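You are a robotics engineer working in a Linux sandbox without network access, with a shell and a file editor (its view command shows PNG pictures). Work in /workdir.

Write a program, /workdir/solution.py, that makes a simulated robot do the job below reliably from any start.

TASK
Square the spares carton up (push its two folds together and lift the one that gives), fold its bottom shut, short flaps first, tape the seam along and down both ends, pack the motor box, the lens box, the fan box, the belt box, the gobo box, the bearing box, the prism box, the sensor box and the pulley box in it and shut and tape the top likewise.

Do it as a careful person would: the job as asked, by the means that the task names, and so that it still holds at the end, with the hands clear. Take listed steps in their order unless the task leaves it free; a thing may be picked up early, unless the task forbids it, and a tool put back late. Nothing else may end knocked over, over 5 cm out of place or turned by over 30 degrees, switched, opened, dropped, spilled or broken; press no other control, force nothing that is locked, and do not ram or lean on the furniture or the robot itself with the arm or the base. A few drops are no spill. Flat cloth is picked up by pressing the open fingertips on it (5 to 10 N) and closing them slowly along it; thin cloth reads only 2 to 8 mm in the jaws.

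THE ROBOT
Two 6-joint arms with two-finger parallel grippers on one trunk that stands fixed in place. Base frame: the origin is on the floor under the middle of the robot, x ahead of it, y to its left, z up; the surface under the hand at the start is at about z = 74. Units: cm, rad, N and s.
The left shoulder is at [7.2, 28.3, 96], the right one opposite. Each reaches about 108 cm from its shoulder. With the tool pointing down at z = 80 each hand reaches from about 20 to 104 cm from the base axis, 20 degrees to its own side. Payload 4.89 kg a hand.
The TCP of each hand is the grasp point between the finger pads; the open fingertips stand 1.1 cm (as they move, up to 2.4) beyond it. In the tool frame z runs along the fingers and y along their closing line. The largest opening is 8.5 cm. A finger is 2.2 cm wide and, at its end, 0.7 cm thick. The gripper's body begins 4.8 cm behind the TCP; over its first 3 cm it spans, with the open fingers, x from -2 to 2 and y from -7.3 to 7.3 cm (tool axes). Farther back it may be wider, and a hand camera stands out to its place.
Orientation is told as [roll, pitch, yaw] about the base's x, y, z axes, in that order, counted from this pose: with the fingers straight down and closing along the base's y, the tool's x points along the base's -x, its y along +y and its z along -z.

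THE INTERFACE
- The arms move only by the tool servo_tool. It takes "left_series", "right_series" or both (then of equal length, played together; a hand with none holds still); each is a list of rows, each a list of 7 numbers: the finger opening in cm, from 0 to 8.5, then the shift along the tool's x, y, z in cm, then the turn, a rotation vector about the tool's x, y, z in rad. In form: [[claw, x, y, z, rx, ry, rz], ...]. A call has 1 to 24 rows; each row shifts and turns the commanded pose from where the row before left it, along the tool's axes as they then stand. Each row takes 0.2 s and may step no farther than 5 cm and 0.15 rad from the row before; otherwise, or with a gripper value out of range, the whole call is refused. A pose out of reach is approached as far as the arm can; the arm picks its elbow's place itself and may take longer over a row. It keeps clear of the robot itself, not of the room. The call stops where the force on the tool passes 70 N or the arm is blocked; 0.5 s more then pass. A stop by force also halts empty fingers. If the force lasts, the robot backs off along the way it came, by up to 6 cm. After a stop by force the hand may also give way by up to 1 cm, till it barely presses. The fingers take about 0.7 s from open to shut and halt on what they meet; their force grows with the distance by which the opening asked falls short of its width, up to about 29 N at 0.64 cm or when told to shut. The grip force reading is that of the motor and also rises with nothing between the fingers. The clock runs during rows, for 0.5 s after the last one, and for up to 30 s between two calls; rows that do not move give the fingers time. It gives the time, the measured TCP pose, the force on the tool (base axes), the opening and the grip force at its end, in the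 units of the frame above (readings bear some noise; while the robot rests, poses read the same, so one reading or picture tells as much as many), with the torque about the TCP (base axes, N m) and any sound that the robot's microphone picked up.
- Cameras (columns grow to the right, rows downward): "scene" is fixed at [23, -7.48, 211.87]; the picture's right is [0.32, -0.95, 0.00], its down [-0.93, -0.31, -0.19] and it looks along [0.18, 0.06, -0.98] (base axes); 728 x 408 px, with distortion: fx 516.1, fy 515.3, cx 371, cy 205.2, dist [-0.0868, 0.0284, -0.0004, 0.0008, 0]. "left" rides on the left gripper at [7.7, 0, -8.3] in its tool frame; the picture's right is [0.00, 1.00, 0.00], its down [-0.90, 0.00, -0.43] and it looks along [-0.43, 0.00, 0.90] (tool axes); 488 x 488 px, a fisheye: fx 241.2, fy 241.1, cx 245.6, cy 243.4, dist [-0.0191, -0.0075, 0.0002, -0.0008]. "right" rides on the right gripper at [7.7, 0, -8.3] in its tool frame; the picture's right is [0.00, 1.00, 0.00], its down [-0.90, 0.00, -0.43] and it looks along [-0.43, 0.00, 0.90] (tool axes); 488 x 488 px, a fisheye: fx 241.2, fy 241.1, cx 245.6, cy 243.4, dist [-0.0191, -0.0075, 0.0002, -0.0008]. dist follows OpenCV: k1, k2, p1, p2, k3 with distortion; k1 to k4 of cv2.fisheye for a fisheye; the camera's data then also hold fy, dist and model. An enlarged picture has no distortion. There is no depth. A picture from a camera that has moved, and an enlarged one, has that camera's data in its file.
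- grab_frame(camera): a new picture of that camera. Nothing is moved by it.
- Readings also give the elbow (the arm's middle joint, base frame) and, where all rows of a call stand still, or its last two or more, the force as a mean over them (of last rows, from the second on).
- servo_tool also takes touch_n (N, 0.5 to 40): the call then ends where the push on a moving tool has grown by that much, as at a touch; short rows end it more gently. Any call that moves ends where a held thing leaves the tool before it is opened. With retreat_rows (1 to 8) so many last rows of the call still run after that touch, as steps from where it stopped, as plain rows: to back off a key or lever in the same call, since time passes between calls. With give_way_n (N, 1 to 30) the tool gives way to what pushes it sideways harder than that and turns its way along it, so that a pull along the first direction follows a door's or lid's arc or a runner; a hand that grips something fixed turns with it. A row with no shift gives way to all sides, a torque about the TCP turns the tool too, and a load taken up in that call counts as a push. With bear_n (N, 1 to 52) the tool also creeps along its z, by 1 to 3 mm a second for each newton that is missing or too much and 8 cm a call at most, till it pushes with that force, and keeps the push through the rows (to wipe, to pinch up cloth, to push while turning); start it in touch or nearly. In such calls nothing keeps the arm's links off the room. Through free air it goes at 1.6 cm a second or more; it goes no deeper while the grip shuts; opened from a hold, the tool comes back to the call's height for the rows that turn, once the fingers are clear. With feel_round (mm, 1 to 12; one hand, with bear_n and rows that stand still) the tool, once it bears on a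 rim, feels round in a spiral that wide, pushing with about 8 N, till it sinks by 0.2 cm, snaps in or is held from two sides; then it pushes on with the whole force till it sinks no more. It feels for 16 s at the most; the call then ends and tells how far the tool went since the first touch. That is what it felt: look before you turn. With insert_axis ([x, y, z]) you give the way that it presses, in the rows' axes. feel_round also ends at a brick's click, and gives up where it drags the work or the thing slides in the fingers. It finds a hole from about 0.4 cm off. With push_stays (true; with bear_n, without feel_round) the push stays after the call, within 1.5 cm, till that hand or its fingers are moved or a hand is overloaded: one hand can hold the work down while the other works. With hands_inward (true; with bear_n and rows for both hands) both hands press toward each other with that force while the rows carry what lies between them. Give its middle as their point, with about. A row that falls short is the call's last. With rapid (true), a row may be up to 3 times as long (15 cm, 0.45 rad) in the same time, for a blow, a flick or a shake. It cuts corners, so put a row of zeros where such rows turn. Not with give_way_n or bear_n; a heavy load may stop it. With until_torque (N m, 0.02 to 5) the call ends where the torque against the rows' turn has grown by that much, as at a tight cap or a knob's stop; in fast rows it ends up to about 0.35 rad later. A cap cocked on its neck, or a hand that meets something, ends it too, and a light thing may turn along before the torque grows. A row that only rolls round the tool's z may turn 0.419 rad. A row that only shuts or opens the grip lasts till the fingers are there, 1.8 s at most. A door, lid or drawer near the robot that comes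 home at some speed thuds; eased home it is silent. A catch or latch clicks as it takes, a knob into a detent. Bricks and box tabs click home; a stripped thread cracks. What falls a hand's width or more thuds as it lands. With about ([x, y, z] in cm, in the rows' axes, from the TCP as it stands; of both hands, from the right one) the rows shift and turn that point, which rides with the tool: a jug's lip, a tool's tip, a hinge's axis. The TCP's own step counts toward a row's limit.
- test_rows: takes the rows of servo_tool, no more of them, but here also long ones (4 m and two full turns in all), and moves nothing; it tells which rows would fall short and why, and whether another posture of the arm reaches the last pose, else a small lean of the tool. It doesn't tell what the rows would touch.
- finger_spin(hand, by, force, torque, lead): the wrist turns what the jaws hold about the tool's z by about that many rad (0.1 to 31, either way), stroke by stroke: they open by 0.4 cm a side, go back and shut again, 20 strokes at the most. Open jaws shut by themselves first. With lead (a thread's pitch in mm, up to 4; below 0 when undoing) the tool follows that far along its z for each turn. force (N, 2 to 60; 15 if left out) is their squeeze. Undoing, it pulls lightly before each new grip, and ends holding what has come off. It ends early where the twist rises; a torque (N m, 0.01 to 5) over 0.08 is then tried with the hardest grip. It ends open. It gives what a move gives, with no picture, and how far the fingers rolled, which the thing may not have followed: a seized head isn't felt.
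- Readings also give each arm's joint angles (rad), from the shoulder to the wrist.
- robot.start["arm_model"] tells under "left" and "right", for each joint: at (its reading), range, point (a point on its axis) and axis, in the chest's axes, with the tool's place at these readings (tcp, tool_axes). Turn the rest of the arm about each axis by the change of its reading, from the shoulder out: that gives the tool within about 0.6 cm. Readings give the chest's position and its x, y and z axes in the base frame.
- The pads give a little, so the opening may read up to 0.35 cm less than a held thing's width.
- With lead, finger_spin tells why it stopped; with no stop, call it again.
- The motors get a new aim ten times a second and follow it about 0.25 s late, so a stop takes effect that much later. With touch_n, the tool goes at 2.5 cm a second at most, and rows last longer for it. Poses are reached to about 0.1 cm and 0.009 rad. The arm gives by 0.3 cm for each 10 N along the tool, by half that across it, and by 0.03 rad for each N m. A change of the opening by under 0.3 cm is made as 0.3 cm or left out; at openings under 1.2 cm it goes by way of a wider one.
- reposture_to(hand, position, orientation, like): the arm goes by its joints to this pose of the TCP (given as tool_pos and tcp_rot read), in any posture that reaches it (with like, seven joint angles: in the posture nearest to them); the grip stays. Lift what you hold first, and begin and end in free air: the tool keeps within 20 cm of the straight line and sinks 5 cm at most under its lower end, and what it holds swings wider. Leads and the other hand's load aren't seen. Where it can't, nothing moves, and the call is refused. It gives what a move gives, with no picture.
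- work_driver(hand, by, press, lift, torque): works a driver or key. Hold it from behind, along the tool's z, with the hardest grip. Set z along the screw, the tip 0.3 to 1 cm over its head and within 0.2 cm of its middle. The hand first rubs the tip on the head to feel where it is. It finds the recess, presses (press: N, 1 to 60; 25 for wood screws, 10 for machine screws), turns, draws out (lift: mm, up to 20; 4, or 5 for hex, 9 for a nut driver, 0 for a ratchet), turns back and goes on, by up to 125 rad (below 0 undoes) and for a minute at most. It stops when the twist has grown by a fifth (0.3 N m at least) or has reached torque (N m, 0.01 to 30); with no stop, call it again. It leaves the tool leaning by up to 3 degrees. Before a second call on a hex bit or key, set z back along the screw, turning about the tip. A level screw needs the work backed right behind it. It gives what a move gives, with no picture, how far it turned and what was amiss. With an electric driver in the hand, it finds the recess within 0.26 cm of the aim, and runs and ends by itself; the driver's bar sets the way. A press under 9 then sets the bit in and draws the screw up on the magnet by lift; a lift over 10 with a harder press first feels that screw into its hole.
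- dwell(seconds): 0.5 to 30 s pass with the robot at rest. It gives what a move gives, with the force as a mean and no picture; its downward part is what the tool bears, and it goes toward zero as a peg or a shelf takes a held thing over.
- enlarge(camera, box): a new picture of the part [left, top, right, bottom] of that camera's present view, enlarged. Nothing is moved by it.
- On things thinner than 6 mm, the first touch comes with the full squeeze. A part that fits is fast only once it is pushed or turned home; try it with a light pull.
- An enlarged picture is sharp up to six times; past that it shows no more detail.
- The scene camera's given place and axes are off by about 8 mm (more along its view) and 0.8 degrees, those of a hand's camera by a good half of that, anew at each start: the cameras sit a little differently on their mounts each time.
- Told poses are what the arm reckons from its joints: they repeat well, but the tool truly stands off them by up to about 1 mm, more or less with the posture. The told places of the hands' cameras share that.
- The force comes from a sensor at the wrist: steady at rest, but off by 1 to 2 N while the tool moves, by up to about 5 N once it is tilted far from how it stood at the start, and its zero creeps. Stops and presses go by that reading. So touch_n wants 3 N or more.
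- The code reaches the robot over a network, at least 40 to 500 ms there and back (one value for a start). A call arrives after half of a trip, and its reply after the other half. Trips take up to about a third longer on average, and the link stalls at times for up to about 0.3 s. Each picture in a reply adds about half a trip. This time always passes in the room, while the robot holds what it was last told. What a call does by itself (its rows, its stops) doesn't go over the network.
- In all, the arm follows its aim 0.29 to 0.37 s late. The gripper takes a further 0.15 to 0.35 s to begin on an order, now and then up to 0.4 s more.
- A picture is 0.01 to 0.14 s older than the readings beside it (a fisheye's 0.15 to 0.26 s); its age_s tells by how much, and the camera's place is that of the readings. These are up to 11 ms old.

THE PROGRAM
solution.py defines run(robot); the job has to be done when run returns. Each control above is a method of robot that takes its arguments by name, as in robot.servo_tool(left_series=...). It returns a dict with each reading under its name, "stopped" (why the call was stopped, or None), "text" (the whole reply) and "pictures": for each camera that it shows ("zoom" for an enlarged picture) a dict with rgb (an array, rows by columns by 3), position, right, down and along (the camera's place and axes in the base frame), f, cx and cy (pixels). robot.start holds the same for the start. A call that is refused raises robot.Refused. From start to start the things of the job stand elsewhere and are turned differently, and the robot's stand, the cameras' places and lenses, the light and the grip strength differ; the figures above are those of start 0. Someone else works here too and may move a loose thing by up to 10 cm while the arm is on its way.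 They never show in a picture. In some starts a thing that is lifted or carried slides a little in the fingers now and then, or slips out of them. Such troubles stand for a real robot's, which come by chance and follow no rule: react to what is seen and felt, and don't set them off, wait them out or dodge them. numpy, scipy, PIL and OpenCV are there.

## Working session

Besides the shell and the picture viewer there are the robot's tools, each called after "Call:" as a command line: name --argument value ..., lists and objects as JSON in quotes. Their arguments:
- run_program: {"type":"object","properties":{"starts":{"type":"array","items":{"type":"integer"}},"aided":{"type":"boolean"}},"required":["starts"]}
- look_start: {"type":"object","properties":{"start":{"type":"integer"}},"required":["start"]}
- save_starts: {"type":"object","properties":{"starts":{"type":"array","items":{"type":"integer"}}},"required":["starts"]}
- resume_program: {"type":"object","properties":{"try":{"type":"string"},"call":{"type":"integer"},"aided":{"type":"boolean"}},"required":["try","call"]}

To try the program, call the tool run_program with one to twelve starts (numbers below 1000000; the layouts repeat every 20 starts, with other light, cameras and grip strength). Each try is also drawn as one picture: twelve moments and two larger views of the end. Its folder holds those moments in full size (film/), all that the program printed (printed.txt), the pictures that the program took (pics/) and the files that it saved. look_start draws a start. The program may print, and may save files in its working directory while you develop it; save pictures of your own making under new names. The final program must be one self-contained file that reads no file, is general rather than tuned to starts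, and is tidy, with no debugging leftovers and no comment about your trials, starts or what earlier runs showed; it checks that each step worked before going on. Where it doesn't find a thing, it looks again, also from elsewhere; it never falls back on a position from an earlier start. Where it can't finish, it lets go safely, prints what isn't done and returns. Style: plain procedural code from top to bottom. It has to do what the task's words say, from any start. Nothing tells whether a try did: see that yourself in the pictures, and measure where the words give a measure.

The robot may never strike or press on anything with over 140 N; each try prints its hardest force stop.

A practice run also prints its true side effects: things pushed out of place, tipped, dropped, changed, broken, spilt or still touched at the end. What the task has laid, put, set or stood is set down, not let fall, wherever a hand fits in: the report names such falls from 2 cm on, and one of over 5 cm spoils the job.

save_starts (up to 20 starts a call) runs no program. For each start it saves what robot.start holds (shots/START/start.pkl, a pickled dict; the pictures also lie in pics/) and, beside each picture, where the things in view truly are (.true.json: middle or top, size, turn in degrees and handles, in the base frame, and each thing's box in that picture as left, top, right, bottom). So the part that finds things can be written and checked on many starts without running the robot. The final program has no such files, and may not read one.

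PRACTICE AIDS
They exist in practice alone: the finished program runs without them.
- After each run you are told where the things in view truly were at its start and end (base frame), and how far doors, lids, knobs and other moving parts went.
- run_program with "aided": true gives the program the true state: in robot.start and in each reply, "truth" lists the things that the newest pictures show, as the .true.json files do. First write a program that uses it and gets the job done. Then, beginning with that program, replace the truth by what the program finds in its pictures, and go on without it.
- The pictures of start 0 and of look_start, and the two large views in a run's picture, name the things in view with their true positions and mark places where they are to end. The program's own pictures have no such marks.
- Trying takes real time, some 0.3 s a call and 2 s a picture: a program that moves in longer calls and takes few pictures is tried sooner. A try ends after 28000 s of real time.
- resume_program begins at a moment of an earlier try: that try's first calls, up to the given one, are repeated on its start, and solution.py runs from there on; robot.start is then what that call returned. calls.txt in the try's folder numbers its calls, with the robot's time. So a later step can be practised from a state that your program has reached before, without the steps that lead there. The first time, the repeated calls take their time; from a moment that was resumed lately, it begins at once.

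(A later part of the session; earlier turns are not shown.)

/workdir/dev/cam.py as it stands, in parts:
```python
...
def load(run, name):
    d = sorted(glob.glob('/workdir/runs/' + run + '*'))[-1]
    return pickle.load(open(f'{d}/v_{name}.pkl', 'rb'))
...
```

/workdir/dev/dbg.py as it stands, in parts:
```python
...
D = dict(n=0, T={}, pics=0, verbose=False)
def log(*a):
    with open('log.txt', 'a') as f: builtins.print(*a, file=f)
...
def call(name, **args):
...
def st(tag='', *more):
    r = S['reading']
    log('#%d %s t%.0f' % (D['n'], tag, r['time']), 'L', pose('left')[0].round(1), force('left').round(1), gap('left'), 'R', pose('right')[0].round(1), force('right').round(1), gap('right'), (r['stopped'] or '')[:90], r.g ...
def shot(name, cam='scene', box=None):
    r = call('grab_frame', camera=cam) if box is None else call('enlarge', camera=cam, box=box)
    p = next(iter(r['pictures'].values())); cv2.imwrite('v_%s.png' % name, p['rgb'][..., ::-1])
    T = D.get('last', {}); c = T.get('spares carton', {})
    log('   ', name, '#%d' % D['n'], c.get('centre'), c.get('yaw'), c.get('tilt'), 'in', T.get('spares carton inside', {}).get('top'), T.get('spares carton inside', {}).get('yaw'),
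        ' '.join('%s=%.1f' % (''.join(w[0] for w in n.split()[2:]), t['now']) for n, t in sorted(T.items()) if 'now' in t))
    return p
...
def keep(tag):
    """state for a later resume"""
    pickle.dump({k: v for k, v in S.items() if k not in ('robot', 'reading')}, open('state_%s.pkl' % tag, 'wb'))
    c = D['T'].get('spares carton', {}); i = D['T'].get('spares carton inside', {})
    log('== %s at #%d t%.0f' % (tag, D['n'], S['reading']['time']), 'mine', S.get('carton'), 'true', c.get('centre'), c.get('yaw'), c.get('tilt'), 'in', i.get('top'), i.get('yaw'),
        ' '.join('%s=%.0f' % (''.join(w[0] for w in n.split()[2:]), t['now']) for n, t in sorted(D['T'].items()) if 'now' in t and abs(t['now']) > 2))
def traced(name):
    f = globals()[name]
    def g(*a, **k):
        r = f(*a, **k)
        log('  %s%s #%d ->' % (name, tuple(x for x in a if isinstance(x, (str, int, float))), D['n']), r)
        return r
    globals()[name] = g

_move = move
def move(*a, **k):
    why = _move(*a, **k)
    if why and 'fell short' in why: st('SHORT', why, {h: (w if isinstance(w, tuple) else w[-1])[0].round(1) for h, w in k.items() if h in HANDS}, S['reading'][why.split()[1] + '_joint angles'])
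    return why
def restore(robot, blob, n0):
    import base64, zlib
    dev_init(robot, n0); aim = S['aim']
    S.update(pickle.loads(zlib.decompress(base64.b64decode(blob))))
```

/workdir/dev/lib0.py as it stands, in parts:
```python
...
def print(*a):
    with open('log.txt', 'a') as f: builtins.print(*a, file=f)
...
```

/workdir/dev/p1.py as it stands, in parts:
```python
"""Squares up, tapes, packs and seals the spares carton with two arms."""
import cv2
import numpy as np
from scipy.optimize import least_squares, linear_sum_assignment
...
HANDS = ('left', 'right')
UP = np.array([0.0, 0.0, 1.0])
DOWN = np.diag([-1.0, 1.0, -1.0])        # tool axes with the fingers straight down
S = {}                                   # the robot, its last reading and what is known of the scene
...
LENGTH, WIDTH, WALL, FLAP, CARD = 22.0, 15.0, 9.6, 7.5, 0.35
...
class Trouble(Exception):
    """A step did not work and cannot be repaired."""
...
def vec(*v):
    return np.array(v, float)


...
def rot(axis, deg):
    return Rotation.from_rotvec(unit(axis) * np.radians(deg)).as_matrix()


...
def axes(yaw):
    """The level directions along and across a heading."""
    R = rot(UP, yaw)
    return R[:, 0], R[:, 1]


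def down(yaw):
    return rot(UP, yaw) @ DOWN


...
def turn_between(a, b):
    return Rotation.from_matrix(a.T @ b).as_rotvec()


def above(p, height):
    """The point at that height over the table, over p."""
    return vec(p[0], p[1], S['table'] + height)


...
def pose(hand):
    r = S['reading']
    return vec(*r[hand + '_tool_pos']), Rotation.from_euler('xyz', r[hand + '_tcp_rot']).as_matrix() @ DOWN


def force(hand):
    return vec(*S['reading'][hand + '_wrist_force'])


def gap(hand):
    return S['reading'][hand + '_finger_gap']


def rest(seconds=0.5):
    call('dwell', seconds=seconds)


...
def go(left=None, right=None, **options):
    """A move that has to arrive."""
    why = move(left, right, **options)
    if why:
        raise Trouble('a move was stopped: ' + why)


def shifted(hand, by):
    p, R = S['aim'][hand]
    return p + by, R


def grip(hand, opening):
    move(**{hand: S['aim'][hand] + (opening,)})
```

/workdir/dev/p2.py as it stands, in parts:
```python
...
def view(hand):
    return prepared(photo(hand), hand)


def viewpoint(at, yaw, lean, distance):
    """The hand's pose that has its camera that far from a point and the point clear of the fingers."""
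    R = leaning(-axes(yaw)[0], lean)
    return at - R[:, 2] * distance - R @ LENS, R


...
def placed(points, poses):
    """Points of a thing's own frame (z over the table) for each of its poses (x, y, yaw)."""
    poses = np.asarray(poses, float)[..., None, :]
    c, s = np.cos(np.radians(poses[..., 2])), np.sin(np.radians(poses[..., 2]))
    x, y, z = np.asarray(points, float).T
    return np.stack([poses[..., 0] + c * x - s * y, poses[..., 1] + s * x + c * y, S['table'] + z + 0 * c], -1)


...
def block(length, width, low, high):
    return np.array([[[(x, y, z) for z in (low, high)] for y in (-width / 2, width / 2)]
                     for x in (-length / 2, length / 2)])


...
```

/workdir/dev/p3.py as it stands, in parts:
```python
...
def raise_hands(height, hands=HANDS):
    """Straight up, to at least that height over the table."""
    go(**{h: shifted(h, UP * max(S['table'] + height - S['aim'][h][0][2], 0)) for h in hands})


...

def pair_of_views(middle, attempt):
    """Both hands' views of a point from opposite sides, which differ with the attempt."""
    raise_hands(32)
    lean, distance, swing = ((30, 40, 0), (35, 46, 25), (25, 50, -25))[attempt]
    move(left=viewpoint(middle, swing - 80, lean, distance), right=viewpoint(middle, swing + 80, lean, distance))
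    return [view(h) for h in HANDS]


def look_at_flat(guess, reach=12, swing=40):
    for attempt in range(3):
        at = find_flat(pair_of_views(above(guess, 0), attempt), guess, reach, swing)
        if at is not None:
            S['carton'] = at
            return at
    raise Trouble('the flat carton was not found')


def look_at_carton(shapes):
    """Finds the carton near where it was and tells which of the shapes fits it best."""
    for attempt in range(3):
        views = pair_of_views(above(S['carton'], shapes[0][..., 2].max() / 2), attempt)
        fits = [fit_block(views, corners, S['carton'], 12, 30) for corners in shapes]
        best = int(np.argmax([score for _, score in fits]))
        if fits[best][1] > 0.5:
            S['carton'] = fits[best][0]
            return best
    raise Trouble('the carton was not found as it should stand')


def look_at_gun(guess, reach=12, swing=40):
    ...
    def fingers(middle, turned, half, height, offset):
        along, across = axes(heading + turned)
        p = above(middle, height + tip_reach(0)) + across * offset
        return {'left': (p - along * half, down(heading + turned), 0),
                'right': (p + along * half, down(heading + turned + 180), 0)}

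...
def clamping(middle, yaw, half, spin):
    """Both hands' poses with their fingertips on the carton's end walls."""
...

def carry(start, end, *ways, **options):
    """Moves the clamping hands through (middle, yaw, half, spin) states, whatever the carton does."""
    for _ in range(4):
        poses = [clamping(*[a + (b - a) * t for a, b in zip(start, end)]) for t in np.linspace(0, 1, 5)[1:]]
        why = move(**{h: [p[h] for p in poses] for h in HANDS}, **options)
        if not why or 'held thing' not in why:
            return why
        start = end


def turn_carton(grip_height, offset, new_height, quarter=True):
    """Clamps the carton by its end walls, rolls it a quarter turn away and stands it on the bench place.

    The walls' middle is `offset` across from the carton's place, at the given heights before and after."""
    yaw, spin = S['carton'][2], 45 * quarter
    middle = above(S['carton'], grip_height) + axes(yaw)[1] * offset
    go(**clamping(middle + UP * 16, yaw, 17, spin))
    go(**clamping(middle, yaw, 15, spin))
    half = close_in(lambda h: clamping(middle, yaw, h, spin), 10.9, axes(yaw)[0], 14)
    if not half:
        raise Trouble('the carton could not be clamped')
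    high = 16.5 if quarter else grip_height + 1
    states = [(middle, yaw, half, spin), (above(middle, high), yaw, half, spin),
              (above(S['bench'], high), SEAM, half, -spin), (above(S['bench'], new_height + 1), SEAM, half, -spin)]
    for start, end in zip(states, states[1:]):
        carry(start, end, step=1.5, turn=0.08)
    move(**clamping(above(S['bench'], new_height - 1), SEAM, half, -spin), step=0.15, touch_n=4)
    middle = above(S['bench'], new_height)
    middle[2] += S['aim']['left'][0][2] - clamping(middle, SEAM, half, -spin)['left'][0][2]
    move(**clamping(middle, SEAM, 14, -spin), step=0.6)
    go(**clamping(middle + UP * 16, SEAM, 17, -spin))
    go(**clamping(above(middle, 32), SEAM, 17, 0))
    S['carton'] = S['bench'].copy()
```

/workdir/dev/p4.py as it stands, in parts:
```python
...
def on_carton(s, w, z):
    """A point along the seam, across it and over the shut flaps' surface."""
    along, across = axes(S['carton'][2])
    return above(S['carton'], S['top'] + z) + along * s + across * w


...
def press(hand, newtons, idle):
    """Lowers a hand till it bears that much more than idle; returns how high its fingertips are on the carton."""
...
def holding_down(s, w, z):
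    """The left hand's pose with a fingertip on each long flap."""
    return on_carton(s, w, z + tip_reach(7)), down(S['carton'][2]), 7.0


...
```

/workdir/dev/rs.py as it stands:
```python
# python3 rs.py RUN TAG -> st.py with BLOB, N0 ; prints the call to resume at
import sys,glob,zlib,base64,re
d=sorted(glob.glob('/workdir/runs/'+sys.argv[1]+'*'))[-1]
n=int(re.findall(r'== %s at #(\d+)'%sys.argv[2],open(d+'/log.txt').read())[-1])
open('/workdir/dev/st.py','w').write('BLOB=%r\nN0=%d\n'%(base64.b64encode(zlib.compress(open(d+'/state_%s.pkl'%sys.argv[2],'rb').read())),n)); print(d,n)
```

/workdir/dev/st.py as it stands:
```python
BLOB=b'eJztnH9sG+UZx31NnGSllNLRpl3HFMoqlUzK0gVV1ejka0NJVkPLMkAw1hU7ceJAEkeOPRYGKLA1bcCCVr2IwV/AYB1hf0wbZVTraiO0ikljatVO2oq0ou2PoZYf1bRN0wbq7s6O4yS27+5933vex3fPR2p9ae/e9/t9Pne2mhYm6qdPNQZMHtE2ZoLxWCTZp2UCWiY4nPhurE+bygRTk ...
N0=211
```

```bash
cd /workdir/dev; cat lay.py; python3 - <<'E'
import json,glob
for s in range(20):
    T={}
    for f in glob.glob(f'/workdir/shots/{s}/pics/*.true.json')+glob.glob(f'/workdir/shots/{s}/*.true.json'):
        d=json.load(open(f)); d=d if isinstance(d,list) else d.get('things',d)
        for t in d: T[t['name']]=t
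    print(s,[(n,t.get('centre'),t.get('size'),t.get('yaw')) for n,t in T.items() if 'box' not in n and not n.startswith('spares carton ')])
E
cat e10.py e9.py e12.py
```

```text
exec(open('/workdir/dev/cam.py').read())
import json
def layout(i):
    T={}
    for f in glob.glob(f'/workdir/shots/{i}/pics/*.true.json'):
        for t in json.load(open(f))['things']: T[t['name']]=t
    return T
def start(i): return pickle.load(open(f'/workdir/shots/{i}/start.pkl','rb'))
0 [('spares carton', [46.0, -9.5, 74.2], [22.0, 9.6, 0.4], -90.0), ('carton leaflet', [88.9, -15.0, 87.3], [42.0, 19.3, 26.5], -90.0)]
1 [('spares carton', [33.5, -19.1, 74.2], [22.0, 9.6, 0.4], -72.0), ('red tape gun', [44.4, -62.5, 76.9], [30.7, 12.5, 5.8], -15.0)]
2 [('spares carton', [52.3, -21.5, 74.2], [22.0, 9.6, 0.4], -83.0)]
3 [('spares carton', [50.0, -22.2, 74.2], [22.0, 9.6, 0.4], -72.0), ('red tape gun', [56.6, -55.0, 76.9], [30.7, 12.5, 5.8], 7.0)]
4 [('spares carton', [47.3, -12.9, 74.2], [22.0, 9.6, 0.4], -54.0)]
5 [('red tape gun', [53.0, -66.6, 76.9], [30.7, 12.5, 5.8], -2.0)]
6 [('spares carton', [53.3, -23.9, 74.2], [22.0, 9.6, 0.4], -100.0), ('red tape gun', [63.8, -66.0, 76.9], [30.7, 12.5, 5.8], 17.0)]
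7 [('spares carton', [40.5, -7.0, 74.2], [22.0, 9.6, 0.4], -79.0), ('carton leaflet', [81.7, -8.0, 87.3], [42.0, 19.3, 26.5], -86.0)]
8 [('spares carton', [56.0, -12.6, 74.2], [22.0, 9.6, 0.4], -56.0)]
9 [('spares carton', [51.0, -14.5, 74.2], [22.0, 9.6, 0.4], -90.0), ('red tape gun', [54.9, -51.8, 76.9], [30.7, 12.5, 5.8], 5.0)]
10 [('spares carton', [54.9, -19.9, 74.2], [22.0, 9.6, 0.4], -104.0), ('carton leaflet', [80.7, -21.0, 87.3], [42.0, 19.3, 26.5], -94.0)]
11 [('spares carton', [40.1, -27.4, 74.2], [22.0, 9.6, 0.4], -56.0), ('red tape gun', [59.6, -63.5, 76.9], [30.7, 12.5, 5.8], 26.0)]
12 [('spares carton', [46.0, -19.5, 74.2], [22.0, 9.6, 0.4], -90.0), ('red tape gun', [51.9, -54.2, 76.9], [30.7, 12.5, 5.8], 30.0)]
13 [('spares carton', [44.1, -15.8, 74.2], [22.0, 9.6, 0.4], -55.0), ('carton leaflet', [86.0, -25.9, 87.3], [42.0, 19.3, 26.5], -102.0), ('red tape gun', [50.9, -55.6, 76.9], [30.7, 12.5, 5.8], 13.0)]
14 [('spares carton', [34.2, -1.6, 74.2], [22.0, 9.6, 0.4], -97.0), ('carton leaflet', [78.5, -21.6, 87.3], [42.0, 19.3, 26.5], -93.0)]
15 [('red tape gun', [54.1, -53.3, 76.9], [30.7, 12.5, 5.8], -21.0), ('carton leaflet', [86.5, -21.1, 87.3], [42.0, 19.3, 26.5], -91.0)]
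16 [('spares carton', [38.2, -17.9, 74.2], [22.0, 9.6, 0.4], -81.0), ('carton leaflet', [81.9, -23.7, 87.3], [42.0, 19.3, 26.5], -88.0), ('red tape gun', [53.9, -50.7, 76.9], [30.7, 12.5, 5.8], 8.0)]
17 []
18 [('spares carton', [41.3, -6.6, 74.2], [22.0, 9.6, 0.4], -120.0), ('carton leaflet', [83.1, -10.7, 87.3], [42.0, 19.3, 26.5], -85.0)]
19 [('spares carton', [46.0, -19.5, 74.2], [22.0, 9.6, 0.4], -90.0), ('red tape gun', [49.9, -56.8, 76.9], [30.7, 12.5, 5.8], 5.0)]
def run(robot):
    init(robot)
    G=dict(centre=[49.9,-46.8,76.9],yaw=5); c=np.array(G['centre']); Rg=Rz(G['yaw']); print(G)
    n=c+Rg@A(12.5,-3,0)
    move(right=look(n+EZ*22,n,(-1,0,0)),left=(A(60,40,100),down(0))); st('l','right'); zoom('right','g0',n,70)
    move(right=look(n+EZ*17+Rg@A(14,-3,0),n,(-1,0,0))); st('l','right'); zoom('right','g1',n,70)
    move(right=look(n+EZ*17+Rg@A(2,-12,0),n,(-1,0,0))); st('l','right'); zoom('right','g2',n,70)
def run(robot):
    init(robot)
    c=A(49.9,-15.8,91.5); Y=-54; ex=Rz(Y)@A(1,0,0); ey=np.cross(EZ,ex)
    GH['p']=A(-4.56,-1.67,-0.08)
    def G(s,z,ang): return gunpose(c+ex*s+EZ*z,ang,Y)
    def rep(tag):
        st(tag,'right')
    move(right=[G(-15,3,25),G(-8,3,25)]); rep('over')
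    move(right=G(-8,0.3,25),step=0.5); rep('on')
    move(right=G(-11.3,0.3,25),step=0.5); rep('edge')
    for a in (30,60,90):
        r=0.3+0.3*a/90; t=np.radians(a)
        move(right=G(-11.0-r*np.sin(t),r*np.cos(t),25),step=0.5); rep('c%d'%a)
    for z in (-1,-3,-5,-6.5):
        move(right=G(-11.6,z,25),step=0.5); rep('z%d'%z)
    for a in (35,40,45,50,55,60):
        move(right=G(-11.8,-6.5,a),turn=0.04); rep('a%d'%a)
    move(right=G(-14,-6.5,50),step=0.5); rep('off'); move(right=[G(-18,-5,50),G(-18,4,60),gunpose(A(35,-30,96),70,-65)]); rep('off2')
    move(left=(S['cmd']['left'][0]+EZ*10,S['cmd']['left'][1]))
    move(left=look(c+ex*25+EZ*10+ey*6,c+ex*11-EZ*4,-ex)); st('l','left'); zoom('left','l0',c+ex*11-EZ*4,110)
    move(left=[(c+EZ*15,down(Y)),look(c-ex*25+EZ*6+ey*6,c-ex*11-EZ*4,-ex)]); st('l','left'); zoom('left','l1',c-ex*11-EZ*4,110)
    see('top','scene',c,80)
def run(robot):
    init(robot); print(S['T']['spares carton inside'])
    P=A(52,-8,92)
    move(left=look(P+A(0,34,10),P+EZ*10,(0,0,1)),right=(P,down(0),4)); st('l','left'); st('r','right'); zoom('left','h0',P+EZ*10,110)
    move(right=(P,down(90),4)); st('r','right'); zoom('left','h1',P+EZ*10,110)
    grip('right',0); zoom('left','h2',P+EZ*10,110)
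```

```bash
cd /workdir/dev; cat >> p4.py <<'E'


# ---------------------------------------------------------------- taping

HANDLE = vec(-4.5, -1.6, 2.6)            # where the jaws take the gun
ROLLER = vec(14.15, -5.05, 2.9)
NOSE = vec(18.8, -3.38, 0.08)            # from the TCP to the roller while the gun hangs in the jaws
CARRYING = (-0.68, 0.85, 0, 1.09, 0.37, 0.68, 0.0)     # the right arm's posture at the gun's place
TAPING = (-0.54, 0.16, 0, 2.14, 0.73, -0.42, 0.44)     # and at the carton


def gun_pose(roller, yaw, pitch, roll=90):
    """The right hand's pose for the roller's place, with the gun's nose pitched down by an angle."""
    R = rot(UP, yaw) @ rot((0, 1, 0), pitch) @ rot((1, 0, 0), roll)
    return roller - R @ NOSE, R @ DOWN


def gun_at(s, z, pitch):
    return gun_pose(on_carton(s, 0, z), S['carton'][2], pitch)


def rearing():
    """The poses that rear the lying gun up while its nose stays on the table."""
    roller, poses = placed([ROLLER], S['gun'])[0], []
    for t in np.linspace(0, 1, 13):
        level = np.cos(np.pi / 3 * t) * np.cos(np.pi / 2 * t)
        height = ROLLER[2] * level + 1.2 * np.sqrt(1 - level ** 2) - 0.3
        poses.append(gun_pose(above(roller, height), S['gun'][2] * (1 - t), 60 * t, 90 * t))
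    return poses


def swing_to(p, R, posture):
    """Takes the right hand to a pose by the joints, which turns its wrist over."""
    angles = Rotation.from_matrix(R @ DOWN).as_euler('xyz')
    for _ in range(8):
        try:
            call('reposture_to', hand='right', position=p.tolist(), orientation=angles.tolist(), like=list(posture))
        except S['robot'].Refused:
            continue
        S['aim']['right'] = pose('right')
        if np.linalg.norm(pose('right')[0] - p) < 1:
            return
    raise Trouble('the right arm could not turn its wrist over')


def gun_stations():
    """The gun's poses on either side of the wrist's turn."""
    return gun_pose(above(vec(58, -54), 12), -10, 90), gun_at(15, 12 - S['top'], 110)


def take_gun():
    for _ in range(4):
        at = look_at_gun(S['gun'])
        p, R = placed([HANDLE], at)[0], down(at[2])
        go(right=[(p + UP * 16, R, 6), (p + UP * 5, R)])
        if not move(right=(p, R), step=0.5, touch_n=6):
            shot('g0', 'right')
            grip('right', 0)
            if abs(gap('right') - 2.1) < 0.4 and not move(right=rearing()[1:], turn=0.08):
                go(right=[gun_pose(above(placed([ROLLER], at)[0], 12), 0, 90), gun_stations()[0]])
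                return
        grip('right', 6)
    raise Trouble('the tape gun could not be taken')


def put_gun_back():
    poses = rearing()[::-1]
    go(right=[gun_pose(above(placed([ROLLER], S['gun'])[0], 12), 0, 90), (poses[0][0] + UP * 3, poses[0][1])])
    move(right=(poses[0][0] - UP, poses[0][1]), step=0.3, touch_n=3)
    st('down')
    move(right=poses[1:], turn=0.08)
    st('lying')
    grip('right', 6)
    raise_hands(26, ['right'])


def give(pitch):
    """How far the gun gives in the jaws for each newton, in the seam's plane: more across its handle."""
    c, s = np.cos(np.radians(pitch)), np.sin(np.radians(pitch))
    return 0.025 * np.outer((-c, s), (-c, s)) + 0.13 * np.outer((s, c), (s, c))


def roller_push(normal):
    push = force('right') - S['idle']
    return vec(push @ axes(S['carton'][2])[0], push[2]) @ normal


def land(s, z, pitch, normal):
    """Brings the roller onto a face of the carton and notes how far out the face truly lies."""
    point, normal = vec(s, z), vec(*normal)
    go(right=gun_at(*point + normal * 2.2, pitch), step=1.0, turn=0.08)
    rest()
    S['idle'] = force('right')
    if not move(right=gun_at(*point - normal * 0.8, pitch), step=0.1, touch_n=3):
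        raise Trouble('the roller did not meet the carton')
    early = pose('right')[0] - gun_at(*point, pitch)[0]
    S['face'] = (vec(early @ axes(S['carton'][2])[0], early[2]) @ normal
                 + 0.8 * max(roller_push(normal), 0) * normal @ give(pitch) @ normal)
    log('   land', s, z, pitch, 'face %.2f push %.1f' % (S['face'], roller_push(normal)))


def roll(points, normal, newtons):
    """Rolls through (s, z, pitch) points of a face, keeping up a push."""
    normal = vec(*normal)
    for s, z, pitch in points:
        sag = give(pitch) @ normal
        move(right=gun_at(*vec(s, z) + normal * S['face'] - newtons * sag, pitch), step=1.0, turn=0.08)
        S['face'] += np.clip(0.7 * (roller_push(normal) - newtons) * (sag @ normal), -0.25, 0.4)
        log('   roll', s, z, pitch, 'face %.2f push %.1f' % (S['face'], roller_push(normal)), force('right') - S['idle'], gap('right'), S['reading'].get('heard'))
        if 'snap' in S['heard']:
            return


def tape_seam():
    """Tapes up the right end, along the seam and down the left end, while the left hand holds the flaps."""
    end = LENGTH / 2 + CARD
    swing_to(*gun_stations()[1], TAPING)
    S['heard'] = ''
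    land(end, -6, 110, (1, 0))
    roll([(end, z, 110) for z in (-6, -5, -3.5, -2, -0.5, 0.6)], (1, 0), 4.5)
    go(right=[gun_at(11.7, 1.7, 105), gun_at(10.8, 2.0, 75)], step=1, turn=0.08)
    land(10.6, 0, 70, (0, 1))
    roll([(s, 0, 70) for s in (10.4, 10, 9, 8)], (0, 1), 9)
    go(left=[holding_down(-7, 0, 7), holding_down(-7, 18, 11)])
    shot('t1')
    roll([(s, 0, 66) for s in (6.5, 4.5, 2, -0.5, -3, -5.5, -8, -9.5)], (0, 1), 9)
    shot('t2')
    roll([(-10, 0, pitch) for pitch in (50, 30)], (0, 1), 5)
    go(left=[holding_down(6, 16, 11), holding_down(6, 0, 7)])
    go(left=holding_down(6, 0, 1), step=2)
    idle = force('left')
    move(left=holding_down(6, 0, -0.4), step=0.5)
    log(press('left', 28, idle))
    shot('t3')
    roll([(s, 0, 30) for s in (-11, -11.8)], (0, 1), 5)
    go(right=[gun_at(-13.1, 0.8, 30), gun_at(-13.4, 0.5, 5)], step=0.6)
    land(-end, -1, 5, (-1, 0))
    roll([(-end, -z, 5) for z in (1.3, 1.7, 2.2, 2.8, 3.5, 4.2, 5, 5.7, 6.3)], (-1, 0), 5)
    shot('t4')
    roll([(-end, -6.3, pitch) for pitch in (15, 25, 35, 44, 48, 52, 56, 60)], (-1, 0), 4)
    go(right=[gun_at(-14, -6.3, 48), gun_at(-16, -4, 50), gun_at(-16, 5, 60)], step=1.5)
    go(left=[holding_down(6, 0, 7), holding_down(-7, 22, 11)])
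    shot('t5')
    go(right=[gun_at(15, 5, 90), gun_stations()[1]])
    swing_to(*gun_stations()[0], CARRYING)
E
python3 - <<'E'
s=open('/workdir/dev/p3.py').read()
old=s[s.index("def pair_of_views"):s.index("def look_at_flat")]
new='''def pair_of_views(middle, attempt, hands=HANDS):
    """Two views of a point, which differ with the attempt: one by each hand, or both by the right one."""
    raise_hands(32, hands)
    lean, distance, swing = ((30, 40, 0), (35, 46, 25), (25, 50, -25))[attempt]
    if hands == HANDS:
        move(left=viewpoint(middle, swing - 80, lean, distance), right=viewpoint(middle, swing + 80, lean, distance))
        return [view(h) for h in HANDS]
    views = []
    for yaw in (125, 70):
        move(right=viewpoint(middle, yaw + swing / 2, lean + 5, distance))
        views.append(view('right'))
    return views


'''
s=s.replace(old,new).replace("def look_at_carton(shapes):","def look_at_carton(shapes, hands=HANDS):").replace("shapes[0][..., 2].max() / 2), attempt)","shapes[0][..., 2].max() / 2), attempt, hands)")
open('/workdir/dev/p3.py','w').write(s)
E
cat > t2.py <<'E'
def run(robot):
    restore(robot,BLOB,N0); D['verbose']=True
    S['aim']={h:pose(h) for h in HANDS}; S['aim']['left']=shifted('left',-UP*0.8)
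    for n in ('fit_block','look_at_gun'): traced(n)
    try:
        S['top']=17.45
        look_at_carton([block(22.7,15.7,0,S['top'])],('right',)); keep('seen')
        take_gun(); keep('gun')
        tape_seam(); keep('taped')
        put_gun_back(); keep('back')
        look_at_carton([block(22.7,15.7,0,S['top'])])
    except Exception: log(traceback.format_exc())
E
python3 rs.py 053 shut; ./mk.sh p1.py p2.py p3.py p4.py dbg.py st.py t2.py
```

```text
/workdir/runs/053_start1 237
```

Call:
resume_program --try "053_start1" --call 237 --aided true

```text
start 1: the program ran to its end; ended at 481 s after 39 calls; force stops 0; side effects: sp gun is still touched; picture: runs/054_start1/film.png
truly, at the start (base frame, cm): spares carton middle [33.5, -19.1, 74.2], turned -72.0 degrees; motor box middle [63.7, 5.4, 75.8], turned 55.0 degrees; spares carton inside top [29.5, -20.4, 81.8], turned -72.0 degrees; lens box middle [42.8, 3.0, 75.6], turned -18.0 degrees; fan box middle [60.6, 13.6, 75.2], turned 136.0 degrees; belt box middle [36.9, 10.7, 75.1], turned 36.0 degrees; gobo box middle [57.6, -7.7, 75.0], turned -5.0 degrees; bearing box middle [49.2, 9.8, 75.4], turned -174.0 degrees; prism box middle [49.7, 19.6, 75.5], turned 31.0 degrees; sensor box middle [52.4, -19.4, 75.0], turned 177.0 degrees; pulley box middle [47.1, -4.0, 75.3], turned -54.0 degrees; spares carton back top flap middle [46.4, -30.7, 75.1], turned to 0.0 degrees (shut 90.0, open 0.0); spares carton back wall middle [38.2, -33.4, 75.1], turned to 178.0 degrees (shut 90.0, open 0.0); spares carton back bottom flap middle [30.0, -36.1, 75.1], turned to 0.0 degrees (shut 90.0, open 0.0); red tape gun middle [44.4, -62.5, 76.9], turned -15.0 degrees; spares carton front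 top flap middle [41.7, -16.4, 74.2], turned to 0.0 degrees (shut 90.0, open 0.0)
truly, at the end (base frame, cm): spares carton middle [43.9, -19.5, 86.4], turned -55.0 degrees; motor box middle [57.2, 22.9, 75.8], turned 34.0 degrees; spares carton inside top [50.2, -15.1, 90.6], turned -55.0 degrees; lens box middle [47.0, 27.7, 75.6], turned -55.0 degrees; fan box middle [60.6, 14.7, 75.2], turned 125.0 degrees; belt box middle [37.0, 14.7, 75.1], turned 35.0 degrees; gobo box middle [66.0, 25.1, 75.0], turned 35.0 degrees; bearing box middle [41.4, 22.4, 75.4], turned -145.0 degrees; prism box middle [49.7, 19.6, 75.5], turned 31.0 degrees; sensor box middle [34.9, 27.3, 75.0], turned -145.0 degrees; pulley box middle [68.7, 17.6, 75.3], turned -55.0 degrees; red tape gun middle [54.9, -21.2, 107.6], turned -56.0 degrees; spares carton left bottom flap middle [46.0, -9.3, 90.8], turned to 89.7 degrees (shut 90.0, open 0.0); spares carton front bottom flap middle [47.1, -17.3, 91.2], turned to 90.0 degrees (shut 90.0, open 0.0); spares carton back bottom flap middle [53.6, -13.2, 91.2], turned to 90.0 degrees (shut 90.0, open 0.0); spares carton left wall middle [43.9, -6.1, 86.4], turned to 88.6 degrees (shut 90.0, open 0.0)
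truly, parts that move: spares carton back top flap turns from 90 (shut) to 0 (open) degrees: 0 at the start, 0 to 0 on the way, 0 at the end; spares carton back wall turns from 90 (shut) to 0 (open) degrees: 178 at the start, 91.4 to 178 on the way, 91.4 at the end; spares carton back bottom flap turns from 90 (shut) to 0 (open) degrees: 0 at the start, 0 to 90.3 on the way, 90 at the end; spares carton front top flap turns from 90 (shut) to 0 (open) degrees: 0 at the start, 0 to 0 on the way, 0 at the end; spares carton left bottom flap turns from 90 (shut) to 0 (open) degrees: 0 at the start, 0 to 91 on the way, 89.7 at the end; spares carton front bottom flap turns from 90 (shut) to 0 (open) degrees: 0.2 at the start, 0.2 to 90.4 on the way, 90 at the end; spares carton right bottom flap turns from 90 (shut) to 0 (open) degrees: -0 at the start, -0 to 91.2 on the way, 90 at the end; spares carton left wall turns from 90 (shut) to 0 (open) degrees: 89.1 at the start, 88.6 to 89.1 on the way, 88.6 at the end
```

```bash
cd /workdir/dev; cat ../runs/054*/log.txt | cut -c1-220
```

```text
#238 servo t419 L [45.8 -9.5 92.5] [-3.5  0.7 19.3] 7.34 R [ 53.3 -25.7 106.1] [0.9 0.4 0.9] 0.0  
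#239 servo t421 L [45.8 -9.5 92.5] [-3.8  1.1 19.9] 7.41 R [ 56.8 -24.8 113.2] [ 0.8 -0.8  0.2] 0.0  
#240 dwell t422 L [45.8 -9.5 92.5] [-3.7  0.6 19.3] 7.41 R [ 56.8 -24.8 113.2] [ 0.7 -0.6  0.3] 0.0  
#242 servo t424 L [45.8 -9.5 92.5] [-3.   0.8 19.1] 7.34 R [ 45.9 -26.2 113.2] [1.5 0.7 1.5] 0.0  
#243 dwell t426 L [45.8 -9.5 92.5] [-3.6  1.1 19.3] 7.41 R [ 45.9 -26.2 113.2] [1.7 1.  1.4] 0.0  
  fit_block(12, 30) #244 -> (array([ 50.56, -14.81, -55.73]), 0.8428589957101005)
== seen at #244 t426 mine [ 50.56 -14.81 -55.73] true [44.4, -19.2, 86.4] -55.0 90 in [50.6, -14.8, 90.6] -55.0 bbf=90 bw=91 fbf=90 lbf=90 lw=89
#245 servo t427 L [45.8 -9.5 92.5] [-3.4  1.2 19.3] 7.41 R [ 45.9 -26.2 113.2] [1.5 1.1 1.6] 0.0  
#246 servo t430 L [45.8 -9.5 92.5] [-3.7  1.6 19.8] 7.41 R [ 40.9 -60.9 104. ] [0.8 1.5 0.4] 0.0  
#247 dwell t431 L [45.8 -9.5 92.5] [-3.1  0.6 19.6] 7.41 R [ 41.  -60.9 104. ] [0.8 1.9 0.4] 0.0  
#249 servo t434 L [45.8 -9.5 92.5] [-2.8  0.4 19.5] 7.41 R [ 48.1 -63.4 102.9] [-0.2  0.3  0.2] 0.0  
#250 dwell t435 L [45.8 -9.5 92.5] [-3.   0.9 19.3] 7.41 R [ 48.1 -63.4 102.9] [-0.3  0.6  0.1] 0.0  
  look_at_gun() #251 -> [ 44.38 -62.43 -14.63]
#252 servo t437 L [45.8 -9.5 92.5] [-3.2  1.2 19.6] 7.41 R [ 39.5 -62.9  81.7] [-0.4  0.5  0.2] 5.95  
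#253 servo t440 L [45.8 -9.5 92.5] [-2.8  0.8 19.1] 7.34 R [ 39.5 -62.9  76.7] [-0.2  0.5  0.3] 5.95  
    g0 #254 [44.4, -19.2, 86.4] -55.0 90 in [50.7, -14.8, 90.6] -55.0 bbf=90.3 bw=91.4 fbf=90.3 lbf=90.0 lw=88.6
#255 servo t442 L [45.8 -9.5 92.5] [-2.6  0.3 19. ] 7.41 R [ 39.6 -62.9  76.8] [-0.2  1.5  5.9] 2.21  
#256 servo t448 L [45.9 -9.6 92.5] [-2.7  0.8 19.3] 7.41 R [ 50.3 -70.9  93.1] [ 1.2 -1.  -0.6] 2.21  
#257 servo t450 L [45.9 -9.6 92.5] [-2.6 -0.3 18.9] 7.41 R [ 61.4 -54.5 104.9] [ 1.4  0.2 -1.6] 2.21  
== gun at #257 t450 mine [ 50.56 -14.81 -55.73] true [44.4, -19.2, 86.4] -55.0 90 in [50.7, -14.8, 90.6] -55.0 bbf=90 bw=91 fbf=90 lbf=90 lw=89 rbf=90
#258 repos t452 L [45.8 -9.6 92.5] [-3.1  0.4 18.8] 7.34 R [ 64.5 -35.1 102.5] [ 1.9  0.4 -2.4] 2.21  
#259 servo t454 L [45.8 -9.6 92.5] [-3.6  1.  19.3] 7.41 R [ 63.6 -33.9 102. ] [ 1.8  0.3 -1.9] 2.21  
#260 dwell t455 L [45.8 -9.6 92.5] [-3.6  1.2 19.2] 7.41 R [ 63.6 -33.9 102. ] [ 1.8  0.4 -2. ] 2.21  
#261 servo t458 L [45.8 -9.6 92.8] [-2.1  1.3  7.6] 7.17 R [ 63.2 -33.2 102. ] [ 2.  -1.7 -3.2] 2.21 stopped in row 12 (right hand): the force on the tool changed by as much as was asked; the 
   land 11.35 -6 110 face 1.46 push 1.8
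#262 servo t459 L [45.8 -9.6 92.8] [-2.9  1.8  7.7] 7.17 R [ 63.  -33.  102.1] [ 2.9 -2.5 -1.6] 2.21  
   roll 11.35 -6 110 face 1.34 push 3.0 [ 1.1 -2.9  0.4] 2.21 None
#263 servo t460 L [45.8 -9.6 92.8] [-2.8  1.8  8.1] 7.21 R [ 62.9 -32.8 103. ] [ 4.4 -3.8 -2. ] 2.21  rip
   roll 11.35 -5 110 face 1.37 push 4.9 [ 2.6 -4.2  0. ] 2.21 rip
#264 servo t461 L [45.8 -9.6 92.8] [-2.6  1.6  7.9] 7.17 R [ 63.  -32.9 104.5] [ 2.9 -2.2 -2.6] 2.21  
   roll 11.35 -3.5 110 face 1.23 push 2.8 [ 1.1 -2.6 -0.6] 2.21 None
#265 servo t462 L [45.8 -9.6 92.8] [-2.5  2.   7.9] 7.21 R [ 62.9 -32.8 106. ] [ 3.8 -2.9 -3. ] 2.21  rip
   roll 11.35 -2 110 face 1.18 push 3.9 [ 2.  -3.3 -1. ] 2.21 rip
#266 servo t463 L [45.8 -9.6 92.8] [-2.7  1.9  7.9] 7.21 R [ 62.9 -32.8 107.5] [ 3.7 -3.7 -3.2] 2.21  rip
   roll 11.35 -0.5 110 face 1.17 push 4.5 [ 1.9 -4.1 -1.2] 2.21 rip
#267 servo t464 L [45.8 -9.6 92.8] [-2.5  1.5  7.8] 7.21 R [ 62.8 -32.7 108.6] [ 1.5  0.5 -2.9] 2.21  
   roll 11.35 0.6 110 face 0.92 push -0.3 [-0.3  0.1 -0.9] 2.21 None
#268 servo t468 L [45.8 -9.6 92.8] [-2.4  1.1  7.8] 7.21 R [ 55.8 -22.5 112.5] [ 0.5  0.9 -2.5] 2.21  
#269 servo t469 L [45.8 -9.6 92.8] [-2.4  1.2  7.9] 7.17 R [ 54.8 -20.9 112.5] [ 1.3 -0.2 -1.9] 2.21  
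#270 dwell t470 L [45.8 -9.6 92.8] [-2.4  1.2  7.8] 7.17 R [ 54.8 -20.9 112.5] [ 1.2  0.1 -2.1] 2.21  
#271 servo t474 L [45.8 -9.7 92.9] [-0.4  0.1  3.3] 7.04 R [ 54.8 -21.  111.3] [ 1.2  0.5 -1.4] 2.21 stopped in row 15 (right hand): the force on the tool changed by as much as was asked; the rip
   land 10.6 0 70 face 1.07 push 0.7
#272 servo t476 L [45.8 -9.7 93. ] [-0.8  1.2  7. ] 6.87 R [ 54.5 -20.4 111.2] [ 2.1 -0.4  4.8] 2.21  
   roll 10.4 0 70 face 1.01 push 6.9 [ 0.9 -0.5  6.9] 2.21 None
#273 servo t477 L [45.8 -9.7 93. ] [-0.6  1.2  6.9] 6.87 R [ 54.3 -20.  111.2] [ 1.6 -0.9  7.1] 2.21  
   roll 10 0 70 face 1.02 push 9.2 [ 0.4 -1.   9.2] 2.21 None
#274 servo t478 L [45.8 -9.7 93. ] [-0.8  0.9  6.4] 6.87 R [ 53.7 -19.4 111.2] [ 1.9 -0.5  5.3] 2.21  
   roll 9 0 70 face 0.98 push 7.4 [ 0.7 -0.6  7.4] 2.21 None
#275 servo t479 L [45.8 -9.7 93. ] [-0.9  1.2  6.6] 6.87 R [ 53.2 -18.4 111.2] [ 2.5 -0.6  6.6] 2.21  rip
   roll 8 0 70 face 0.97 push 8.7 [ 1.3 -0.7  8.7] 2.21 rip
#276 servo t481 L [46.4 -9.2 99.1] [-0.5 -0.2 -0.2] 7.17 R [ 53.2 -18.4 111.2] [ 2.4  1.  -1. ] 2.21 stopped in row 3 (left hand): the held thing left the tool; the commanded pose is now the  
Traceback (most recent call last):
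  File "solution.py", line 1211, in run
    tape_seam(); keep('taped')
    ~~~~~~~~~^^
  File "solution.py", line 1114, in tape_seam
    go(left=[holding_down(-7, 0, 7), holding_down(-7, 18, 11)])
    ~~^^^^^^^^^^^^^^^^^^^^^^^^^^^^^^^^^^^^^^^^^^^^^^^^^^^^^^^^^
  File "solution.py", line 155, in go
    raise Trouble('a move was stopped: ' + why)
<run_path>.Trouble: a move was stopped: stopped in row 3 (left hand): the held thing left the tool; the commanded pose is now the measured one
```

```bash
cd /workdir/dev; python3 - <<'E'
s=open('p1.py').read()
old=s[s.index("def move("):s.index("def go(")]
new='''def plan(ways, step, turn):
    """Each hand's states at short steps through its waypoints, and the waypoint that each step leads to."""
    path = {h: [S['aim'][h] + (S['opening'][h],)] for h in ways}
    leads_to = []
    for i in range(max(map(len, ways.values()))):
        legs = {h: (path[h][-1], w[min(i, len(w) - 1)]) for h, w in ways.items()}
        n = int(np.ceil(max(max(np.linalg.norm(b[0] - a[0]) / step, np.linalg.norm(turn_between(a[1], b[1])) / turn, 1)
                            for a, b in legs.values())))
        leads_to += [i] * n
        for h, (a, b) in legs.items():
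            spin = turn_between(a[1], b[1])
            path[h] += [(a[0] + (b[0] - a[0]) * t, a[1] @ Rotation.from_rotvec(spin * t).as_matrix(),
                         b[2] if len(b) > 2 else a[2]) for t in np.arange(1, n + 1) / n]
    return path, leads_to


def arrived(hand):
    (p, R), (aim, aim_axes) = pose(hand), S['aim'][hand]
    slack = 1 + np.linalg.norm(force(hand)) / 15
    return np.linalg.norm(p - aim) < 0.7 * slack and np.linalg.norm(turn_between(R, aim_axes)) < 0.05 * slack


def move(left=None, right=None, step=4.0, turn=0.14, **options):
    """Drives the hands together through waypoints (position, axes[, opening]).

    Returns why the move ended early, or None. It goes on when something merely leaves the fingers."""
    ways = {h: [w] if isinstance(w, tuple) else w for h, w in zip(HANDS, (left, right)) if w is not None}
    path, leads_to = plan(ways, step, turn)
    for i in range(0, len(leads_to), 24):
        series = {}
        for h in ways:
            part = path[h][i:i + 25]
            series[h + '_series'] = [[float(v) for v in (b[2], *a[1].T @ (b[0] - a[0]), *turn_between(a[1], b[1]))]
                                     for a, b in zip(part, part[1:])]
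            S['aim'][h], S['opening'][h] = part[-1][:2], part[-1][2]
        why = call('servo_tool', **series, **options)['stopped']
        if why:
            S['aim'] = {h: pose(h) for h in HANDS}
            if 'held thing' not in why:
                return why
            row = re.search(r'row (\\d+)', why)
            reached = leads_to[min(i + int(row[1]) - 1 if row else i, len(leads_to) - 1)]
            return move(**{h: w[min(reached, len(w) - 1):] for h, w in ways.items()}, step=step, turn=turn, **options)
        short = [h for h in ways if not arrived(h)]
        if short:
            S['aim'].update({h: pose(h) for h in short})
            return 'the %s hand fell short' % short[0]
    return None


'''
s=s.replace(old,new).replace("import cv2\n","import re\n\nimport cv2\n")
open('p1.py','w').write(s)

s=open('p3.py').read()
old=s[s.index("def carry("):s.index("def turn_carton")]
s=s.replace(old,'')
s=s.replace('''        carry(start, end, step=1.5, turn=0.08)
''','''        poses = [clamping(*[a + (b - a) * t for a, b in zip(start, end)]) for t in (0.25, 0.5, 0.75, 1)]
        move(**{h: [p[h] for p in poses] for h in HANDS}, step=1.5, turn=0.08)
''')
open('p3.py','w').write(s)

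s=open('p4.py').read()
old=s[s.index("def roller_push"):s.index("def tape_seam")]
new='''def roll(points, normal, newtons):
    """Rolls through (s, z, pitch) points of a face of the carton, keeping up a push; returns the last push."""
    normal = vec(*normal)
    for s, z, pitch in points:
        sag = give(pitch) @ normal
        move(right=gun_at(*vec(s, z) + normal * S['face'] - newtons * sag, pitch), step=1.0, turn=0.08)
        felt = force('right') - S['idle']
        push = vec(felt @ axes(S['carton'][2])[0], felt[2]) @ normal
        S['face'] += np.clip(0.7 * (push - newtons) * (sag @ normal), -0.25, 0.4)
        log('   roll', s, z, pitch, 'face %.2f push %.1f' % (S['face'], push), felt, gap('right'), S['reading'].get('heard'), force('left'))
        if 'snap' in S['heard']:
            break
    return push


def land(s, z, pitch, normal, newtons):
    """Feels the roller onto a face of the carton."""
    go(right=gun_at(*vec(s, z) + 2.8 * vec(*normal), pitch), step=1.0, turn=0.08)
    rest()
    S['idle'] = force('right')
    for S['face'] in np.arange(2.1, -1.5, -0.3):
        if roll([(s, z, pitch)], normal, newtons) > 0.6 * newtons:
            return
    raise Trouble('the roller did not meet the carton')


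'''
s=s.replace(old,new).replace("land(end, -6, 110, (1, 0))","land(end, -6, 110, (1, 0), 4.5)").replace("land(10.6, 0, 70, (0, 1))","land(10.6, 0, 70, (0, 1), 7)").replace("land(-end, -1, 5, (-1, 0))","land(-end, -1, 5, (-1, 0), 5)")
s=s.replace("(-6, -5, -3.5","(-5, -3.5")
open('p4.py','w').write(s)
E
cat > t2.py <<'E'
def run(robot):
    restore(robot,BLOB,N0); D['verbose']=False
    for n in ('fit_block','look_at_gun'): traced(n)
    try:
        tape_seam(); keep('taped')
        put_gun_back(); keep('back')
        look_at_carton([block(22.7,15.7,0,S['top'])])
    except Exception: log(traceback.format_exc())
E
python3 rs.py 054 gun; ./mk.sh p1.py p2.py p3.py p4.py dbg.py st.py t2.py
```

```text
/workdir/runs/054_start1 257
```

Call:
resume_program --try "054_start1" --call 257 --aided true

```text
start 1: the program ran to its end; ended at 573 s after 87 calls; force stops 0; side effects: none; picture: runs/055_start1/film.png
truly, at the start (base frame, cm): spares carton middle [33.5, -19.1, 74.2], turned -72.0 degrees; motor box middle [63.7, 5.4, 75.8], turned 55.0 degrees; spares carton inside top [29.5, -20.4, 81.8], turned -72.0 degrees; lens box middle [42.8, 3.0, 75.6], turned -18.0 degrees; fan box middle [60.6, 13.6, 75.2], turned 136.0 degrees; belt box middle [36.9, 10.7, 75.1], turned 36.0 degrees; gobo box middle [57.6, -7.7, 75.0], turned -5.0 degrees; bearing box middle [49.2, 9.8, 75.4], turned -174.0 degrees; prism box middle [49.7, 19.6, 75.5], turned 31.0 degrees; sensor box middle [52.4, -19.4, 75.0], turned 177.0 degrees; pulley box middle [47.1, -4.0, 75.3], turned -54.0 degrees; spares carton back top flap middle [46.4, -30.7, 75.1], turned to 0.0 degrees (shut 90.0, open 0.0); spares carton back wall middle [38.2, -33.4, 75.1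], turned to 178.0 degrees (shut 90.0, open 0.0); spares carton back bottom flap middle [30.0, -36.1, 75.1], turned to 0.0 degrees (shut 90.0, open 0.0); red tape gun middle [44.4, -62.5, 76.9], turned -15.0 degrees; spares carton front top flap middle [41.7, -16.4, 74.2], turned to 0.0 degrees (shut 90.0, open 0.0)
truly, at the end (base frame, cm): spares carton middle [44.0, -19.6, 86.4], turned -55.0 degrees; motor box middle [57.2, 22.9, 75.8], turned 34.0 degrees; spares carton inside top [50.3, -15.2, 90.6], turned -55.0 degrees; lens box middle [47.0, 27.7, 75.6], turned -55.0 degrees; fan box middle [60.6, 14.7, 75.2], turned 125.0 degrees; belt box middle [37.0, 14.7, 75.1], turned 35.0 degrees; gobo box middle [66.0, 25.1, 75.0], turned 35.0 degrees; bearing box middle [41.4, 22.4, 75.4], turned -145.0 degrees; prism box middle [49.7, 19.6, 75.5], turned 31.0 degrees; sensor box middle [34.9, 27.3, 75.0], turned -145.0 degrees; pulley box middle [68.7, 17.6, 75.3], turned -55.0 degrees; spares carton left bottom flap middle [46.1, -9.3, 90.8], turned to 90.0 degrees (shut 90.0, open 0.0); spares carton front bottom flap middle [47.1, -17.4, 91.2], turned to 90.3 degrees (shut 90.0, open 0.0); spares carton right bottom flap middle [54.7, -21.3, 90.8], turned to 90.0 degrees (shut 90.0, open 0.0); spares carton back bottom flap middle [53.6, -13.3, 91.2], turned to 90.3 degrees (shut 90.0, open 0.0); spares carton left wall middle [44.0, -6.2, 86.4], turned to 88.6 degrees (shut 90.0, open 0.0)
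truly, parts that move: spares carton back top flap turns from 90 (shut) to 0 (open) degrees: 0 at the start, 0 to 0 on the way, 0 at the end; spares carton back wall turns from 90 (shut) to 0 (open) degrees: 178 at the start, 91.4 to 178 on the way, 91.4 at the end; spares carton back bottom flap turns from 90 (shut) to 0 (open) degrees: 0 at the start, 0 to 90.3 on the way, 90.3 at the end; spares carton front top flap turns from 90 (shut) to 0 (open) degrees: 0 at the start, 0 to 0 on the way, 0 at the end; spares carton left bottom flap turns from 90 (shut) to 0 (open) degrees: 90 at the start, 90 to 90 on the way, 90 at the end; spares carton left wall turns from 90 (shut) to 0 (open) degrees: 88.6 at the start, 88.6 to 88.6 on the way, 88.6 at the end; spares carton front bottom flap turns from 90 (shut) to 0 (open) degrees: 90.3 at the start, 90.3 to 90.3 on the way, 90.3 at the end; spares carton right bottom flap turns from 90 (shut) to 0 (open) degrees: 90 at the start, 89.9 to 90 on the way, 90 at the end
```

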